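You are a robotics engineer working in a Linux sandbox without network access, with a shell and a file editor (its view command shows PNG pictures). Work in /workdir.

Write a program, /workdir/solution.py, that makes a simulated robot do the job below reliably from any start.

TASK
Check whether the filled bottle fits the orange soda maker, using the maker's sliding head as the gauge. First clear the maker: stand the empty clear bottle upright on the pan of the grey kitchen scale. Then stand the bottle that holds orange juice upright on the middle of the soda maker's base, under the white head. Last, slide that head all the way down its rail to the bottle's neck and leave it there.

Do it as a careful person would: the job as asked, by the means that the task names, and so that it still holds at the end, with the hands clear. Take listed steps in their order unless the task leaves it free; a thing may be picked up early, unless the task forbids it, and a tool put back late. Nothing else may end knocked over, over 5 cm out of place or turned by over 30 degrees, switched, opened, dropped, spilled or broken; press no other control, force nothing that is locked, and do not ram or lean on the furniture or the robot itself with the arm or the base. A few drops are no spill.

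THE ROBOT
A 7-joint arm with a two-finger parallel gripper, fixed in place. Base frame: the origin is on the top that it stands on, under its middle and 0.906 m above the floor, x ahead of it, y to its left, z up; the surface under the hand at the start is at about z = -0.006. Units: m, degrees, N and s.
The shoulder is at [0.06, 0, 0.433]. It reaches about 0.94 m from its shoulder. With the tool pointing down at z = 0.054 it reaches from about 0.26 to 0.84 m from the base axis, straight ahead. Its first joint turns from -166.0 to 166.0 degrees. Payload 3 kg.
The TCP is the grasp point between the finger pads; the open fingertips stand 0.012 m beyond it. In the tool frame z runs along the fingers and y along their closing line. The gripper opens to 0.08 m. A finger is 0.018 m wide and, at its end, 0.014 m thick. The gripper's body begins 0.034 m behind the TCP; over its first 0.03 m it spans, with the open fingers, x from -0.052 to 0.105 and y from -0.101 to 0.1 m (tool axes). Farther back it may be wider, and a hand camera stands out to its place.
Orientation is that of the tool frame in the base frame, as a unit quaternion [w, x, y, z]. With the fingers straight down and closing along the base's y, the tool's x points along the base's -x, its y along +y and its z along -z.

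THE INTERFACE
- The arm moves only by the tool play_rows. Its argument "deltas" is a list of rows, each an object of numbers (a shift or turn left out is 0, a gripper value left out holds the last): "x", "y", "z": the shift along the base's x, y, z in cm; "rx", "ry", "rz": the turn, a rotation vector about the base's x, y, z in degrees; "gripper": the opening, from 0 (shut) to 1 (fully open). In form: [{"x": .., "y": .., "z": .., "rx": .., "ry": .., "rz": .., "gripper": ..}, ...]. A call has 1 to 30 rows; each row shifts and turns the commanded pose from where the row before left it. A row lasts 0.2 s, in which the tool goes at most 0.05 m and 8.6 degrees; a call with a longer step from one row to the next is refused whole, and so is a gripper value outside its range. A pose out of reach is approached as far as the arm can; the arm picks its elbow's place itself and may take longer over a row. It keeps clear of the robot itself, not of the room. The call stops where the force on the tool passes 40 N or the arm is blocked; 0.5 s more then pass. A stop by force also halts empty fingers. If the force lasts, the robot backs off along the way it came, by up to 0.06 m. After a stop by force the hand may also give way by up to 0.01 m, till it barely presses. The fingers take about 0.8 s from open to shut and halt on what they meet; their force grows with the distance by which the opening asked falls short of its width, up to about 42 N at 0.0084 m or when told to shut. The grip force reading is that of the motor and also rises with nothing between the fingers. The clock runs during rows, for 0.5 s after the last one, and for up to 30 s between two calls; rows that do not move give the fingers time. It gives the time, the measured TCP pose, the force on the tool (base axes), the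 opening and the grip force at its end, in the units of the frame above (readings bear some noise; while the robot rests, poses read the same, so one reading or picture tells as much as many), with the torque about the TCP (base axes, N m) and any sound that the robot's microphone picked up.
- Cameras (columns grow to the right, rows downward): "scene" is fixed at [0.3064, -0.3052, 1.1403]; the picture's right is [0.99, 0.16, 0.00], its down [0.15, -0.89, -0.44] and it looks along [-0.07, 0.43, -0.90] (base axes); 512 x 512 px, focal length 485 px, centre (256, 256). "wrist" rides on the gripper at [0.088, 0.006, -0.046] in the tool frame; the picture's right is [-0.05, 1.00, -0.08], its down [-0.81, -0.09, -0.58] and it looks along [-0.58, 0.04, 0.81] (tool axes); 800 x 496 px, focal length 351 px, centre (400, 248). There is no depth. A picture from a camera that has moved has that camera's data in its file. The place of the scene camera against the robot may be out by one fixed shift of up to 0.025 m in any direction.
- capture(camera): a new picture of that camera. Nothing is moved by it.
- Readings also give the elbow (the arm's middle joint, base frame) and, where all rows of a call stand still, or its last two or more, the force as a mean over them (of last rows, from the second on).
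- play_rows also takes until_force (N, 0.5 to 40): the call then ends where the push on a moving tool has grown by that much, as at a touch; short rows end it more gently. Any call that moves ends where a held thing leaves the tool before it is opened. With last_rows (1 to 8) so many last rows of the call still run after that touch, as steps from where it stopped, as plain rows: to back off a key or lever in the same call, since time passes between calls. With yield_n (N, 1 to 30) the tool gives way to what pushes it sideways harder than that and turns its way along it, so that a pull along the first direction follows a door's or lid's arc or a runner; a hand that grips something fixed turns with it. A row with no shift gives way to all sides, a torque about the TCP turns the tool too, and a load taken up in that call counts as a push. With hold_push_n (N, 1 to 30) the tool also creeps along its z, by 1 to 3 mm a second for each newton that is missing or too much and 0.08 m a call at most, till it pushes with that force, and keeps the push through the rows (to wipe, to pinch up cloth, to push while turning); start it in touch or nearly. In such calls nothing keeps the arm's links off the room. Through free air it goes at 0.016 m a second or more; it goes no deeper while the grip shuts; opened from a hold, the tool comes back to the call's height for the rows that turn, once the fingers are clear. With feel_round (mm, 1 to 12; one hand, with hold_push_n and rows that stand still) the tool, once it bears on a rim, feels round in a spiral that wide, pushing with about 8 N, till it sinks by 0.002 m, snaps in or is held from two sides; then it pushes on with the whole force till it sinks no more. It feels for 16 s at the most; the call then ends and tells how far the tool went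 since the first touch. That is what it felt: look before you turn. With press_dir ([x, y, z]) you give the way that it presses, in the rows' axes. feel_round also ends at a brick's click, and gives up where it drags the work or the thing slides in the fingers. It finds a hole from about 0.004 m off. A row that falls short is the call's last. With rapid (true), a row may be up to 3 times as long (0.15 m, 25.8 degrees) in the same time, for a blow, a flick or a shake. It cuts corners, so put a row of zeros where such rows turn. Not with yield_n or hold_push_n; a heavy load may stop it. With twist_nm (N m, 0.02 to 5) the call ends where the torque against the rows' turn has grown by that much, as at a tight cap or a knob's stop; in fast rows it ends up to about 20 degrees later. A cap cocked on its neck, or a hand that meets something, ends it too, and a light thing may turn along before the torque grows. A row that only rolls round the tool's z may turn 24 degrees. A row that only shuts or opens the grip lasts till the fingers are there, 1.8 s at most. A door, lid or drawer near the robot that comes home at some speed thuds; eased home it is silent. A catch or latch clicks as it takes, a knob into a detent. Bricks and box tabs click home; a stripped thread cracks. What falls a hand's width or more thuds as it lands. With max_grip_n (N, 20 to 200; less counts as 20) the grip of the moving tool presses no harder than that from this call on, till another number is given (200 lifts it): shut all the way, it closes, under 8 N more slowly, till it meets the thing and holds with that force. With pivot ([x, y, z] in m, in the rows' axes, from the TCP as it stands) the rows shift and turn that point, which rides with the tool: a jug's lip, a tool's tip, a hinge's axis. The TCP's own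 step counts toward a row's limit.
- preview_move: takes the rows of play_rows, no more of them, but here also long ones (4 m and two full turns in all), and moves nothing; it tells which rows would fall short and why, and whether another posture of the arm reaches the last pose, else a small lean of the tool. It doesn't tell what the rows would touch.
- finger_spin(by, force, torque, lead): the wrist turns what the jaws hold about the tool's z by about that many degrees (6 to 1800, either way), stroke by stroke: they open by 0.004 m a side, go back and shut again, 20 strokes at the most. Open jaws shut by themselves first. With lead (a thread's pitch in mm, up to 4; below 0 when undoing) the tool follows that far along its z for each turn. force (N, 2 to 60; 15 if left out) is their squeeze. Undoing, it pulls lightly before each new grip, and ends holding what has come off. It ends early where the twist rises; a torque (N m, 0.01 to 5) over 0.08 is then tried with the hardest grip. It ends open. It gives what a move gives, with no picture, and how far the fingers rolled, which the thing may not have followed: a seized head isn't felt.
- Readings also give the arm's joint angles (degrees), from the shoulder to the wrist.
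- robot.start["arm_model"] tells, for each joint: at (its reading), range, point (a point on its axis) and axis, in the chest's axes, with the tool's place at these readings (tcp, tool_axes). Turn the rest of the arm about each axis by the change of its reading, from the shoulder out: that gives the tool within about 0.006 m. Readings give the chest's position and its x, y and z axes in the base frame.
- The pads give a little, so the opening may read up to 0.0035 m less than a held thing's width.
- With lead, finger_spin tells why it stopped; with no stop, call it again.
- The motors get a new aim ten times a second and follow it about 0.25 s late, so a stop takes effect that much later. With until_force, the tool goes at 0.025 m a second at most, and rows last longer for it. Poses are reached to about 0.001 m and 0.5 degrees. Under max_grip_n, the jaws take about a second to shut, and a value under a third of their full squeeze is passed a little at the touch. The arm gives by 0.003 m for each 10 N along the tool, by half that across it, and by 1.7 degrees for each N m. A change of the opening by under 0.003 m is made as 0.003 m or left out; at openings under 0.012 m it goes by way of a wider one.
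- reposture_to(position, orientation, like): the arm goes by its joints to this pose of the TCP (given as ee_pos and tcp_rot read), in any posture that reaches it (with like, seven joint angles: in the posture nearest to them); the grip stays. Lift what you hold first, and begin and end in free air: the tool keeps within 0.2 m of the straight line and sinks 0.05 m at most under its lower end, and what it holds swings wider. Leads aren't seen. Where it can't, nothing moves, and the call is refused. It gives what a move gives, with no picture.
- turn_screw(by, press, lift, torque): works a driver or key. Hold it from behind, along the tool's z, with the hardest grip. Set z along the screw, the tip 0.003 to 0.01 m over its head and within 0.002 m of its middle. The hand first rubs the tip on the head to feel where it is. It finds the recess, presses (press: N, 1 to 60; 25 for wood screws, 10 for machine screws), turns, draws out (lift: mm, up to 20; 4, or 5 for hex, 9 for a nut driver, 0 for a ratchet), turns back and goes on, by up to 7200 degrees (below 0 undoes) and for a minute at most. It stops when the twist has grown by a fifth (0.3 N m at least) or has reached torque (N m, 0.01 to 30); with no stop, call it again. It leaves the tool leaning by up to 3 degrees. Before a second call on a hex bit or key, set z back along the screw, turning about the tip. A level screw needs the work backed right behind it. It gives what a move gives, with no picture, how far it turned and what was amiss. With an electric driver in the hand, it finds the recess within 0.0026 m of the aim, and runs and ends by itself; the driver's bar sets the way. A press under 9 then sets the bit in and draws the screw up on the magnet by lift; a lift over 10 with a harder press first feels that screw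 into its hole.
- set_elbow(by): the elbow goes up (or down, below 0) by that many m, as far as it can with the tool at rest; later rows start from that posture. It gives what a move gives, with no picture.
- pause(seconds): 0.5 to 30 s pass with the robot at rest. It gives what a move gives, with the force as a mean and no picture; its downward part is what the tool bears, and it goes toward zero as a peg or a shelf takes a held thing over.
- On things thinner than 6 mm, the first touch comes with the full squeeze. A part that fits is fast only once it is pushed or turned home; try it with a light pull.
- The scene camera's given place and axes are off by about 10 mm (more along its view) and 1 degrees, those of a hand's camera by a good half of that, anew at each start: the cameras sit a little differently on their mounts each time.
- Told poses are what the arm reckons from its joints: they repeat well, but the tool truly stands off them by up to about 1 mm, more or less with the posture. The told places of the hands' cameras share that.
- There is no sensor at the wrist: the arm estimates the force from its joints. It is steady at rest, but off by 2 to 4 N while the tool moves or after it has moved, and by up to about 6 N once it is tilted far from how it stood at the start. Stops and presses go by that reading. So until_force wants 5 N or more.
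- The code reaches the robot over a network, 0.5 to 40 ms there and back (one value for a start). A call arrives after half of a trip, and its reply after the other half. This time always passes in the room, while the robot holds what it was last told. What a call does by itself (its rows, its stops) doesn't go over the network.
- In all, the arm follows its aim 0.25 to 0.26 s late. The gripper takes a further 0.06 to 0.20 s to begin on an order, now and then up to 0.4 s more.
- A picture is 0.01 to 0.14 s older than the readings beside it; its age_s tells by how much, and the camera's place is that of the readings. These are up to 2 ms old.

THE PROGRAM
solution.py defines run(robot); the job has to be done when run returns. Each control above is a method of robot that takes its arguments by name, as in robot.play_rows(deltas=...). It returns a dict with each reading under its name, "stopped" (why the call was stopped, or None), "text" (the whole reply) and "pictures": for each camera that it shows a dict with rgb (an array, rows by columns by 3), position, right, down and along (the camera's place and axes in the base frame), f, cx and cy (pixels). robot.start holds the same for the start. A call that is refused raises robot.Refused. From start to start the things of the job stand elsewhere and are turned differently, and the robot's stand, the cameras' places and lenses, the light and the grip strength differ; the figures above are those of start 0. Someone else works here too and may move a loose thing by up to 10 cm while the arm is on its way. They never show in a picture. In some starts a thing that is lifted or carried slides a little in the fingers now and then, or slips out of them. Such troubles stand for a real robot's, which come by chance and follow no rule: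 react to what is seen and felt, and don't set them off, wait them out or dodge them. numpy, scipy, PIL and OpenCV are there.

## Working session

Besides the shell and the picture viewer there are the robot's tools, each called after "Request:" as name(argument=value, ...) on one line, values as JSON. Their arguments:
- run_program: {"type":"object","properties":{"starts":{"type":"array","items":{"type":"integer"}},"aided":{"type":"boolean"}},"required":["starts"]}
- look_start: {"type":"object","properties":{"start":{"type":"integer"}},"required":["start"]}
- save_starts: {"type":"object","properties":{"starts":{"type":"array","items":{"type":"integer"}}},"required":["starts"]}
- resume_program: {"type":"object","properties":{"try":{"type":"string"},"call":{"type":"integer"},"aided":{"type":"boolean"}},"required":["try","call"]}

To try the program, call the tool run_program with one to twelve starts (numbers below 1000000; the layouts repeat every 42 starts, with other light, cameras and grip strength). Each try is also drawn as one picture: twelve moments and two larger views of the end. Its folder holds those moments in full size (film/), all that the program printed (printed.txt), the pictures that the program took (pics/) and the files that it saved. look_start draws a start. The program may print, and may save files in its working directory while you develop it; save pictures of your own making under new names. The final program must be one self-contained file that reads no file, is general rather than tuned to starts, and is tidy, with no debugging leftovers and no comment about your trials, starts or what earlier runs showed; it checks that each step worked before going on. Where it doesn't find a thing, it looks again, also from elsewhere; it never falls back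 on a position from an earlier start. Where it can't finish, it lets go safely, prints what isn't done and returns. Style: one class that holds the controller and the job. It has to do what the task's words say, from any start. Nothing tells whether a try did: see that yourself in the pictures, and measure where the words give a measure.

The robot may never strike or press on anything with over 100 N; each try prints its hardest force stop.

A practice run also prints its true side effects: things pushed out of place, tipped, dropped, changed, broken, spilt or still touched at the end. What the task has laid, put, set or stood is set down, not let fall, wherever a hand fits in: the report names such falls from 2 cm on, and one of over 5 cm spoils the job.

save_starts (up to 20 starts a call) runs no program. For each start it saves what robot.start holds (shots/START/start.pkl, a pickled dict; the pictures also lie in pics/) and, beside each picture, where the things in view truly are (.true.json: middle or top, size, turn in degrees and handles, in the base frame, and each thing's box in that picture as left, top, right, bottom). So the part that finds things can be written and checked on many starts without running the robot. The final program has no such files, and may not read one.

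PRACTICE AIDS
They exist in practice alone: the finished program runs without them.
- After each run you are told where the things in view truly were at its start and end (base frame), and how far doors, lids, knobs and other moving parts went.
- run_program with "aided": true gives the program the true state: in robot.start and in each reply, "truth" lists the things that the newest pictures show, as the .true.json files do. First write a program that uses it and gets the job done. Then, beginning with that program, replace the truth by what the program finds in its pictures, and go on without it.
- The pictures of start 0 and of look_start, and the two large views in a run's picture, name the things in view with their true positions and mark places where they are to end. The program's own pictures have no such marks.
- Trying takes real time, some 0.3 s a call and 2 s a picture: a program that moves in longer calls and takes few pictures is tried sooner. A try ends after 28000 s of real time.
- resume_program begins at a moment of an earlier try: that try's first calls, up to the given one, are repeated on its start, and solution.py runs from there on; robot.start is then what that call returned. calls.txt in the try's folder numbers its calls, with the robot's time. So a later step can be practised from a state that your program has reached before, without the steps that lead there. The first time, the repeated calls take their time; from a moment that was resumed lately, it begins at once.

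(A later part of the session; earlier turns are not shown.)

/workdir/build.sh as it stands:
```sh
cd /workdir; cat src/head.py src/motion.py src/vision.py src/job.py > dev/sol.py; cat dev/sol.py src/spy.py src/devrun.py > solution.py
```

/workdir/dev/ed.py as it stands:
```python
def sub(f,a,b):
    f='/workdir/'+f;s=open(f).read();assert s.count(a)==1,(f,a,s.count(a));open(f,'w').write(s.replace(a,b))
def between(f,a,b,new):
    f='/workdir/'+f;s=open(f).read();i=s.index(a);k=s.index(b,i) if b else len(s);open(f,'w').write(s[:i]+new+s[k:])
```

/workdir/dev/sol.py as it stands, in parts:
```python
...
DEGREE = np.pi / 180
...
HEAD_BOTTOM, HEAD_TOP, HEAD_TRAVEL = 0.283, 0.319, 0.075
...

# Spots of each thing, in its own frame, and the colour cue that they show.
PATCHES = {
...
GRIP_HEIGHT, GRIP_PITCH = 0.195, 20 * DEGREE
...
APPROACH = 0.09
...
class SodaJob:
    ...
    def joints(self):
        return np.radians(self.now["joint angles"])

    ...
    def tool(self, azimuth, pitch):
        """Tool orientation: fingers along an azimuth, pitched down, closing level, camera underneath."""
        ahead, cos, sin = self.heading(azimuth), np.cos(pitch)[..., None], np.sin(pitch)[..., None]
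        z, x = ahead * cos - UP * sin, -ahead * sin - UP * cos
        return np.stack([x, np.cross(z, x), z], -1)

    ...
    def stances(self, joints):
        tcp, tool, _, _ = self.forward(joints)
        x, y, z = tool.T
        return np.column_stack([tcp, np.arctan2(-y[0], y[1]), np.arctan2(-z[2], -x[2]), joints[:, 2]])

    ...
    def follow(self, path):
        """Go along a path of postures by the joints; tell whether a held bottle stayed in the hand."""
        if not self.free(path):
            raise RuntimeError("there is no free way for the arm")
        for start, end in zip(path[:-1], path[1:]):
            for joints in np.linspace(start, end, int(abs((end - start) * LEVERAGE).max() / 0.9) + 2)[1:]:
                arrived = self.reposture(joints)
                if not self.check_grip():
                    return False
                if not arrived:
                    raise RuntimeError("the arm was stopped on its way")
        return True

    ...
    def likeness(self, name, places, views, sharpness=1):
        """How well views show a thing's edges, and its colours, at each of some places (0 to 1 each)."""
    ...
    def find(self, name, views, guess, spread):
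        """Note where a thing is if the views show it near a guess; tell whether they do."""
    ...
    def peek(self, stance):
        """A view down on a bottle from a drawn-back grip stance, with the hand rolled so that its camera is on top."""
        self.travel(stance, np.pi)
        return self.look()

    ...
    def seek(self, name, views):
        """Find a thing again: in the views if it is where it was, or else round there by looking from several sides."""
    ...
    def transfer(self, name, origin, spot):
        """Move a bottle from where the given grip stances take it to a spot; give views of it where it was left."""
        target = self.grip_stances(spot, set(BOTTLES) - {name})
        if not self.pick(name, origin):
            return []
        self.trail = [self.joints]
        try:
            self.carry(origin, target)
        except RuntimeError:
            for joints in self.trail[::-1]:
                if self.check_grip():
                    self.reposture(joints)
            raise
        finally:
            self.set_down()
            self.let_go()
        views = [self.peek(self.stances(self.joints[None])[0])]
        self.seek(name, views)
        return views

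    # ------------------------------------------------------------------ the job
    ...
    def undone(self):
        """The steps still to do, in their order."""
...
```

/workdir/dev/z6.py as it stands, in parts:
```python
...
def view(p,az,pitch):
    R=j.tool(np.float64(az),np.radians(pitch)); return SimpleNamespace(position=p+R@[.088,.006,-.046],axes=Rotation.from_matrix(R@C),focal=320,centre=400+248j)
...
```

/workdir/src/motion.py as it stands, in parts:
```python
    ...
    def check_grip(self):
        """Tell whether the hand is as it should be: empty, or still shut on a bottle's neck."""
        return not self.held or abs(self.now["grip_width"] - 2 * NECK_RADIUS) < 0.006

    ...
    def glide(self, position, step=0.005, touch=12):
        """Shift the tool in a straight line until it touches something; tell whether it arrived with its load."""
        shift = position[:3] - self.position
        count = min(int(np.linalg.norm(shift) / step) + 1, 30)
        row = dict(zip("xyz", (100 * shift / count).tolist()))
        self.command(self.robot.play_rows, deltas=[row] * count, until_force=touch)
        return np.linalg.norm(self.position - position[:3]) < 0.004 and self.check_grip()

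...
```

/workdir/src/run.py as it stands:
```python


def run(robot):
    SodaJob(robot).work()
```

```bash
cd /workdir/runs; awk '/load_maker.pick.shoulders/&&!a{a=NR} a&&NR<a+100' 027_start92/trace.txt | grep -v "pause\|STANCES\|repost.*g 0.07" | sed 's/ *\[[-0-9]*, [-0-9]*, [-0-9]*, [-0-9]*, .*[0-9]\]//' | cut -c1-150; echo;  awk '/load_maker.pick.shoulders/&&!a{a=NR} a&&NR<a+16' 021_start90/trace.txt | grep -v "pause\|STANCES\|repost.*g 0.07" | cut -c1-150
```

```text
   capture 24 wrist load_maker/pick/shoulders/shoulders
   play_r 3 192.5 [0.2249, 0.2952, 0.2034] F [0.5, 0.1, -7.7] g 0.0437 34.9 
      TRUTH bottle [0.224 0.295 0.111] tilt 0
   play_r 2 194.0 [0.2246, 0.2938, 0.2158] F [1.9, -3.0, 7.5] g 0.0271 2.3 stopped in row 2: the force on the tool changed by as much as was asked; th
      TRUTH bottle [0.223 0.297 0.101] tilt 1
   play_r 3 196.5 [0.2247, 0.2941, 0.2158] F [0.6, -2.0, 1.2] g 0.08 0.0 
      TRUTH bottle [0.218 0.295 0.1  ] tilt 0
   play_r 18 200.7 [0.1391, 0.3032, 0.2433] F [1.1, -0.7, 0.4] g 0.08 0.1 
   repost 0 203.5 [0.139, 0.3036, 0.2435] F [0.4, -0.6, -0.3] g 0.08 0.1 
   repost 0 206.3 [0.1392, 0.3037, 0.2435] F [1.5, -1.5, -0.8] g 0.08 0.1 
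   capture 25 wrist load_maker/peek
   SEARCH juice 1 0.012 [ 0.2178  0.295  -0.0031  0.    ] [0.78 0.86] err [-0.2  0.  -0.1]
   repost 0 209.9 [0.2641, 0.311, 0.4729] F [1.0, -1.4, -1.9] g 0.08 0.0 
   capture 26 wrist load_maker/look_at_maker
   repost 0 213.6 [0.139, 0.3608, 0.3729] F [0.5, -2.1, -0.6] g 0.08 0.0 
   capture 27 wrist load_maker/look_at_maker
   repost 0 216.8 [0.1012, 0.4337, 0.4324] F [2.3, -0.6, -0.7] g 0.08 0.0 
   capture 28 wrist load_maker/look_at_maker
   SEARCH maker 3 0.012 [0.2322 0.4972 0.0129 0.7303] [0.64 0.9 ] err [ 0.2 -0.8 -0.1]
   SEARCH juice 3 0.012 [ 0.2183  0.2947 -0.0031  0.    ] [0.65 0.92] err [ 0.3 -0.3 -0.1]
   repost 0 220.1 [0.1298, 0.34, 0.3365] F [0.1, 0.9, 0.7] g 0.08 0.2 
   capture 29 wrist load_maker/pick/look_at
   SEARCH juice 1 0.012 [ 0.2185  0.2939 -0.0031  0.    ] [0.78 0.96] err [ 0.5 -1.1 -0.1]
   SEARCH maker 1 0.012 [0.2313 0.4965 0.0129 0.7339] [0.83 0.73] err [-0.7 -1.5 -0.1]
   repost 0 224.4 [0.1334, 0.3011, 0.2229] F [2.3, -1.9, 0.0] g 0.08 0.1 
   capture 30 wrist load_maker/pick/peek
   SEARCH juice 1 0.012 [ 0.2177  0.2951 -0.0031  0.    ] [0.74 0.87] err [-0.3  0.1 -0.1]
   SEARCH juice 2 0.009 [ 0.2177  0.2947 -0.0031  0.    ] [0.74 0.92] err [-0.3 -0.3 -0.1]
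   repost 0 228.7 [0.1334, 0.3008, 0.2229] F [1.4, -0.9, 0.8] g 0.08 0.1 
   repost 0 231.5 [0.1331, 0.3011, 0.2229] F [1.6, -0.4, -1.0] g 0.08 0.0 
   play_r 19 235.9 [0.2188, 0.2951, 0.1923] F [-0.2, 0.9, -2.1] g 0.08 0.1 
   play_r 3 237.4 [0.2186, 0.2947, 0.1922] F [-0.2, 0.3, -2.1] g 0.0437 34.7 
   capture 31 wrist load_maker/pick/shoulders/shoulders
   play_r 3 239.7 [0.2179, 0.295, 0.2031] F [1.2, 0.1, -7.5] g 0.0437 35.1 
      TRUTH bottle [0.217 0.295 0.111] tilt 0
   play_r 2 240.6 [0.2187, 0.2949, 0.2124] F [0.9, -1.2, -5.6] g 0.0437 34.8 
      TRUTH bottle [0.217 0.295 0.12 ] tilt 0
   capture 32 wrist load_maker/carry/wants_new_grip/shoulders/shoulders
   SLIDE juice [-1.  -0.5] true abs [0.3] clutter [0.0092]
   repost 0 242.7 [0.2189, 0.2947, 0.2286] F [1.7, -1.2, -1.5] g 0.0386 0.0 
      TRUTH bottle [0.215 0.303 0.1  ] tilt 0
   repost 0 243.2 [0.2188, 0.2948, 0.2285] F [0.9, -1.0, -0.6] g 0.0 0.1 stopped: the held thing left the tool; the commanded pose is now the measured
   play_r 3 245.2 [0.2188, 0.2947, 0.2284] F [0.9, -0.9, -0.5] g 0.08 0.0 
   play_r 19 249.5 [0.1352, 0.3008, 0.2595] F [1.2, -0.8, 0.7] g 0.08 0.1 
   repost 0 252.3 [0.1354, 0.3011, 0.2594] F [1.1, 1.3, 0.0] g 0.08 0.0 
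   repost 0 255.2 [0.1356, 0.3013, 0.2596] F [1.6, 0.0, -2.3] g 0.08 0.0 
   capture 33 wrist load_maker/peek
   SEARCH juice 1 0.012 [ 0.2151  0.3032 -0.0031  0.    ] [0.74 0.88] err [ 0.1  0.2 -0.1]
   repost 0 258.7 [0.265, 0.3111, 0.4732] F [0.0, 0.7, -1.5] g 0.08 0.0 
   capture 34 wrist load_maker/look_at_maker
   repost 0 262.4 [0.1391, 0.3603, 0.373] F [2.2, -0.2, -1.8] g 0.08 0.1 
   capture 35 wrist load_maker/look_at_maker
   repost 0 265.6 [0.1013, 0.4338, 0.4325] F [0.9, 0.3, -1.9] g 0.08 0.1 
   capture 36 wrist load_maker/look_at_maker
   SEARCH maker 3 0.012 [0.2319 0.4971 0.0129 0.7292] [0.67 0.9 ] err [-0.1 -0.9 -0.1]
   SEARCH juice 3 0.012 [ 0.2154  0.303  -0.0031  0.    ] [0.64 0.92] err [ 0.4  0.  -0.1]
   repost 0 268.8 [0.1188, 0.3281, 0.3371] F [1.6, -0.1, -0.5] g 0.08 0.0 
   capture 37 wrist load_maker/pick/look_at
   SEARCH juice 1 0.012 [ 0.216   0.3025 -0.0031  0.    ] [0.7  0.96] err [ 1.  -0.5 -0.1]
   SEARCH maker 1 0.012 [0.2312 0.4964 0.0129 0.7329] [0.79 0.8 ] err [-0.8 -1.6 -0.1]
   repost 0 272.9 [0.1308, 0.3081, 0.2225] F [0.8, -0.1, -1.7] g 0.08 0.0 
   capture 38 wrist load_maker/pick/peek
   SEARCH juice 1 0.012 [ 0.2152  0.3032 -0.0031  0.    ] [0.75 0.83] err [ 0.2  0.2 -0.1]
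   SEARCH juice 2 0.009 [ 0.2154  0.3029 -0.0031  0.    ] [0.7 0.9] err [ 0.4 -0.1 -0.1]
   repost 0 277.2 [0.1312, 0.3078, 0.2228] F [1.7, -0.3, -1.5] g 0.08 0.0 
   repost 0 280.0 [0.131, 0.3077, 0.2227] F [0.6, -1.0, -1.7] g 0.08 0.2 
   play_r 18 284.1 [0.2162, 0.3021, 0.192] F [0.0, -2.9, -1.5] g 0.08 0.0 
   play_r 3 286.0 [0.2161, 0.3024, 0.1919] F [0.4, -2.4, -0.6] g 0.0437 34.7 
   capture 39 wrist load_maker/pick/shoulders/shoulders
   play_r 3 288.4 [0.2156, 0.3026, 0.2028] F [0.9, -0.9, -8.3] g 0.0437 34.9 
      TRUTH bottle [0.214 0.303 0.111] tilt 0
   play_r 2 289.3 [0.2144, 0.3033, 0.2122] F [0.4, -0.3, -5.5] g 0.0437 35.3 
      TRUTH bottle [0.213 0.304 0.12 ] tilt 0
   capture 40 wrist load_maker/carry/wants_new_grip/shoulders/shoulders
   SLIDE juice [0.5 0.5] true abs [0.3] clutter [0.0253]
   repost 0 291.3 [0.2152, 0.3031, 0.2276] F [-0.6, 0.4, -6.6] g 0.0437 34.5 
      TRUTH bottle [0.214 0.303 0.136] tilt 0
   repost 0 292.3 [0.1905, 0.3405, 0.228] F [0.8, -2.3, -7.1] g 0.0437 35.0 
      TRUTH bottle [0.189 0.341 0.136] tilt 0
   repost 0 293.3 [0.1653, 0.3784, 0.2283] F [1.5, -1.1, -5.7] g 0.0437 34.9 

   capture 27 wrist load_maker/pick/shoulders/shoulders
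   play_r 3 234.5 [0.1036, 0.3748, 0.1989] F [0.5, 2.3, -5.9] g 0.0426 29.9 [81, 25, 27, 141, -70, 86, -192] 
      TRUTH bottle [0.101 0.375 0.107] tilt 0
   play_r 2 235.4 [0.104, 0.3735, 0.2076] F [1.2, 2.2, -6.3] g 0.0426 30.0 [80, 23, 28, 142, -70, 86, -193] 
   capture 28 wrist load_maker/carry/wants_new_grip/shoulders/shoulders
   SLIDE juice [0.5 0.5] true abs [-0.5] clutter [0.0138]
   repost 0 237.5 [0.1041, 0.3745, 0.2076] F [0.7, 2.2, -6.0] g 0.0426 30.4 [78, 24, 30, 142, -70, 87, -192] 
   repost 0 238.8 [0.1044, 0.375, 0.2507] F [1.6, 0.2, -1.0] g 0.0 10.3 [76, 15, 33, 144, -67, 86, -198] stopped: the held thing left the tool; the co
      TRUTH bottle [0.101 0.381 0.097] tilt 0
   play_r 3 240.7 [0.1044, 0.3751, 0.2506] F [1.6, 0.2, -1.0] g 0.08 0.0 [76, 15, 33, 144, -67, 86, -198] 
   play_r 19 245.0 [0.0204, 0.3785, 0.2811] F [1.4, 1.3, -0.3] g 0.08 0.1 [82, 16, 39, 138, -57, 94, -199] 
   repost 0 246.1 [0.0394, 0.3873, 0.2834] F [-0.1, 1.3, -0.9] g 0.08 0.0 [81, 17, 37, 136, -58, 95, -195] 
   repost 0 250.2 [0.0829, 0.3673, 0.2815] F [0.3, 3.3, -0.3] g 0.08 0.0 [82, 19, 30, 135, -52, 100, -51] 
   repost 0 251.7 [0.0201, 0.3791, 0.281] F [1.4, 1.7, -0.6] g 0.08 0.1 [82, 16, 39, 137, -57, 94, -20] 
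```

```bash
cd /workdir/dev; python - <<'EOF'
from ed import *
sub('src/job.py','to a spot; give views of it where it was left."""','to a spot; tell whether it is seen standing near there."""')
sub('src/job.py','''            return []
        self.trail''','''            return False
        self.trail''')
sub('src/job.py','''        views = [self.peek(self.stances(self.joints[None])[0])]
        self.seek(name, views)
        return views
''','''        self.seek(name, [self.peek(self.stances(self.joints[None])[0])])
        return np.linalg.norm(self.places[name][:2] - spot[:2]) < 0.06
''')
EOF
cd ..; sh build.sh; cp solution.py dev/devsolution.py; cat dev/sol.py src/run.py > solution.py; python -m pyflakes solution.py 2>&1 | head; wc solution.py; awk 'length>130{print FILENAME": "NR": "length}' solution.py; python - <<'EOF'
import re
s=open('/workdir/solution.py').read()
for n in sorted(set(re.findall(r'\b[A-Z][A-Z_]{1,}\b',s))|set(re.findall(r'def (\w+)',s))|set(re.findall(r'self\.(\w+)',s))):
    if len(re.findall(r'\b'+n+r'\b',s))<2: print('once:',n)
EOF
```

```text
python3.13: No module named pyflakes
  905  5756 49768 solution.py
solution.py: 286: 136
solution.py: 568: 137
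solution.py: 616: 137
solution.py: 685: 134
solution.py: 723: 133
solution.py: 775: 131
solution.py: 866: 150
once: MORPH_ELLIPSE
once: __init__
once: run
```

```bash
cd /workdir; awk 'length>124{print NR": "$0}' solution.py
```

```text
181:             step = (slopes @ np.linalg.solve(slopes.transpose(0, 2, 1) @ slopes + 1e-4 * np.eye(6), miss[..., None]))[..., 0]
242:         """Cost of postures, which grows near obstacles and joint limits and with an arm that is straight, low or leans back."""
286:             stances = self.random.normal(self.stances(near) + rises * (0, 0, 0.3, 0, 0, 0), spread * np.array([0.4, 0.4, 0.2, 2, 0, 2]))
398:             slopes = [blur / 8 * (cv2.Sobel(plane, -1, 1, 0) + 1j * cv2.Sobel(plane, -1, 0, 1)) for plane in cv2.split(smooth)]
436:         return view.position + view.axes.apply(self.mount[:3]), (view.axes * Rotation.from_rotvec(self.mount[3:])).as_matrix()
568:             fits = np.hstack([self.likeness(name, batch, views, sharpness) for batch in np.array_split(places, len(places) // 1000 + 1)])
616:         choices = [[(*point + rise * UP - back * self.heading(azimuth + turn), azimuth + turn, pitch * DEGREE)] for rise, turn in shifts]
634:                                bearing + swivel * (-1) ** index, pitch) for index, bearing in enumerate(np.radians(bearings))]
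670:         for bearings, radius in (((65, 20, -25, -70), 0.38), ((-100, -55, -5, 40, 85), 0.45), ((80, 40, 0, -40, -85), 0.33)):
685:                     and (self.find("empty", views, maker, (0.03, 0.03, 0, 0)) or self.find("empty", views, maker, (0.12, 0.12, 0, 0)))
723:         choices = [[(*point, azimuth, GRIP_PITCH) for point in (neck - APPROACH * self.tool(azimuth, GRIP_PITCH)[:, 2], neck, porch)]
775:         if self.check_grip() and not self.glide(position) and self.check_grip() and not self.glide(position) and self.check_grip():
799:         """Move a bottle from where the given grip stances take it to a spot; tell whether it is seen standing near there."""
866:         self.head_down = self.find("head", views, maker - (0, 0, 0.04, 0), (0, 0, 0.05, 0)) and maker[2] - self.places["head"][2] > HEAD_TRAVEL - 0.01
901:         print("\n".join(f"Not done: {words}." for _, words in self.undone()) or "Done: the juice bottle fits the soda maker.")
```

```bash
cd /workdir/dev; python - <<'EOF'
from ed import *
sub('src/motion.py','''            step = (slopes @ np.linalg.solve(slopes.transpose(0, 2, 1) @ slopes + 1e-4 * np.eye(6), miss[..., None]))[..., 0]
''','''            damped = slopes.transpose(0, 2, 1) @ slopes + 1e-4 * np.eye(6)
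            step = (slopes @ np.linalg.solve(damped, miss[..., None]))[..., 0]
''')
sub('src/motion.py','''Cost of postures, which grows near obstacles and joint limits and with an arm that is straight, low or leans back.''','''Cost of postures: it grows near obstacles and joint limits, and as the arm gets straight, low or leans back.''')
sub('src/motion.py','''            stances = self.random.normal(self.stances(near) + rises * (0, 0, 0.3, 0, 0, 0), spread * np.array([0.4, 0.4, 0.2, 2, 0, 2]))
''','''            raised = self.stances(near) + rises * (0, 0, 0.3, 0, 0, 0)
            stances = self.random.normal(raised, spread * np.array([0.4, 0.4, 0.2, 2, 0, 2]))
''')
sub('src/vision.py','''            slopes = [blur / 8 * (cv2.Sobel(plane, -1, 1, 0) + 1j * cv2.Sobel(plane, -1, 0, 1)) for plane in cv2.split(smooth)]
''','''            slopes = [blur / 8 * (cv2.Sobel(plane, -1, 1, 0) + 1j * cv2.Sobel(plane, -1, 0, 1))
                      for plane in cv2.split(smooth)]
''')
sub('src/vision.py','''        return view.position + view.axes.apply(self.mount[:3]), (view.axes * Rotation.from_rotvec(self.mount[3:])).as_matrix()
''','''        axes = view.axes * Rotation.from_rotvec(self.mount[3:])
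        return view.position + view.axes.apply(self.mount[:3]), axes.as_matrix()
''')
sub('src/vision.py','''            fits = np.hstack([self.likeness(name, batch, views, sharpness) for batch in np.array_split(places, len(places) // 1000 + 1)])
''','''            batches = np.array_split(places, len(places) // 1000 + 1)
            fits = np.hstack([self.likeness(name, batch, views, sharpness) for batch in batches])
''')
sub('src/job.py','''azimuth + turn, pitch * DEGREE)] for rise, turn in shifts]''','''azimuth + turn, pitch * DEGREE)]
                   for rise, turn in shifts]''')
sub('src/job.py','''                               bearing + swivel * (-1) ** index, pitch) for index, bearing in enumerate(np.radians(bearings))]''','''                               bearing + swivel * (-1) ** index, pitch)
                for index, bearing in enumerate(np.radians(bearings))]''')
sub('src/job.py','''        for bearings, radius in (((65, 20, -25, -70), 0.38), ((-100, -55, -5, 40, 85), 0.45), ((80, 40, 0, -40, -85), 0.33)):
''','''        for bearings, radius in ROUNDS:
''')
sub('src/head.py','''# Spots of each thing,''','''# Bearings in degrees and distance from the shoulder for a look round, and for two more if something is not found.
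ROUNDS = (((65, 20, -25, -70), 0.38), ((-100, -55, -5, 40, 85), 0.45), ((80, 40, 0, -40, -85), 0.33))
# Spots of each thing,''')
sub('src/job.py','''                    and (self.find("empty", views, maker, (0.03, 0.03, 0, 0)) or self.find("empty", views, maker, (0.12, 0.12, 0, 0)))
''','''                    and any(self.find("empty", views, maker, (reach, reach, 0, 0)) for reach in (0.03, 0.12))
''')
sub('src/job.py','''        choices = [[(*point, azimuth, GRIP_PITCH) for point in (neck - APPROACH * self.tool(azimuth, GRIP_PITCH)[:, 2], neck, porch)]
''','''        choices = [[(*point, azimuth, GRIP_PITCH)
                    for point in (neck - APPROACH * self.tool(azimuth, GRIP_PITCH)[:, 2], neck, porch)]
''')
sub('src/job.py','''        if self.check_grip() and not self.glide(position) and self.check_grip() and not self.glide(position) and self.check_grip():
            raise RuntimeError("the carried bottle or the hand met something")
        return self.check_grip()
''','''        arrived = any(self.check_grip() and self.glide(position) for _ in range(2))
        if self.check_grip() and not arrived:
            raise RuntimeError("the carried bottle or the hand met something")
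        return arrived
''')
sub('src/job.py','''        """Move a bottle from where the given grip stances take it to a spot; tell whether it is seen standing near there."""''','''        """Take a bottle with the given grip stances and move it to a spot; tell whether it then stands near there."""''')
sub('src/job.py','''        self.head_down = self.find("head", views, maker - (0, 0, 0.04, 0), (0, 0, 0.05, 0)) and maker[2] - self.places["head"][2] > HEAD_TRAVEL - 0.01
''','''        seen = self.find("head", views, maker - (0, 0, 0.04, 0), (0, 0, 0.05, 0))
        self.head_down = seen and maker[2] - self.places["head"][2] > HEAD_TRAVEL - 0.01
''')
sub('src/job.py','''        print("\\n".join(f"Not done: {words}." for _, words in self.undone()) or "Done: the juice bottle fits the soda maker.")''','''        for _, words in self.undone():
            print(f"Not done: {words}.")
        if not self.undone():
            print("Done: the juice bottle fits the soda maker.")''')
EOF
cd ..; sh build.sh; (cd dev; python sim.py 0 89); cat dev/sol.py src/run.py > solution.py; awk 'length>124{print NR": "$0}' solution.py; grep -h "SEARCH head" runs/02*/trace.txt | awk '{print $(NF-2),$(NF-1),$NF}' | tr '\n' ';'
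```

```text
0 3s legs 69 tilt 11 lim 2 11/-30/2 5/0/0 -10/0/0 11/-30/2 -131/0/0 -10/0/0 11/-30/2 | head 9 bowl 16 lever 2 
89 2s legs 54 tilt 13 lim 2 32/-45/6 -64/0/0 16/-15/0 32/-45/6 | head 3 bowl 7 lever 12 
[0.53 1. ];-0.7608] [0.44 0.97];0.1706] [0.39 0.97];[0.49 1. ];-0.0588] [0.36 0.98];[0.45 1. ];[0.48 1. ];[0.49 1. ];[0.57 1. ];-0.0254] [0.46 0.96];[0.52 1. ];-0.0696] [0.5 0.99];[0.49 1. ];[0.48 1. ];] [0.5 0.97];[0.47 1. ];[0.51 1. ];0.1105] [0.43 0.93];[0.36 1. ];-0.1621] [0.39 0.98];0.1197] [0.41 0.97];[0.48 1. ];[0.47 1. ];[0.56 1. ];[0.37 1. ];-0.2103] [0.37 0.99];[0.43 1. ];-0.7561] [0.5 0.86];0.1697] [0.34 0.87];[0.41 1. ];[0.55 1. ];-0.8047] [0.42 0.98];
```

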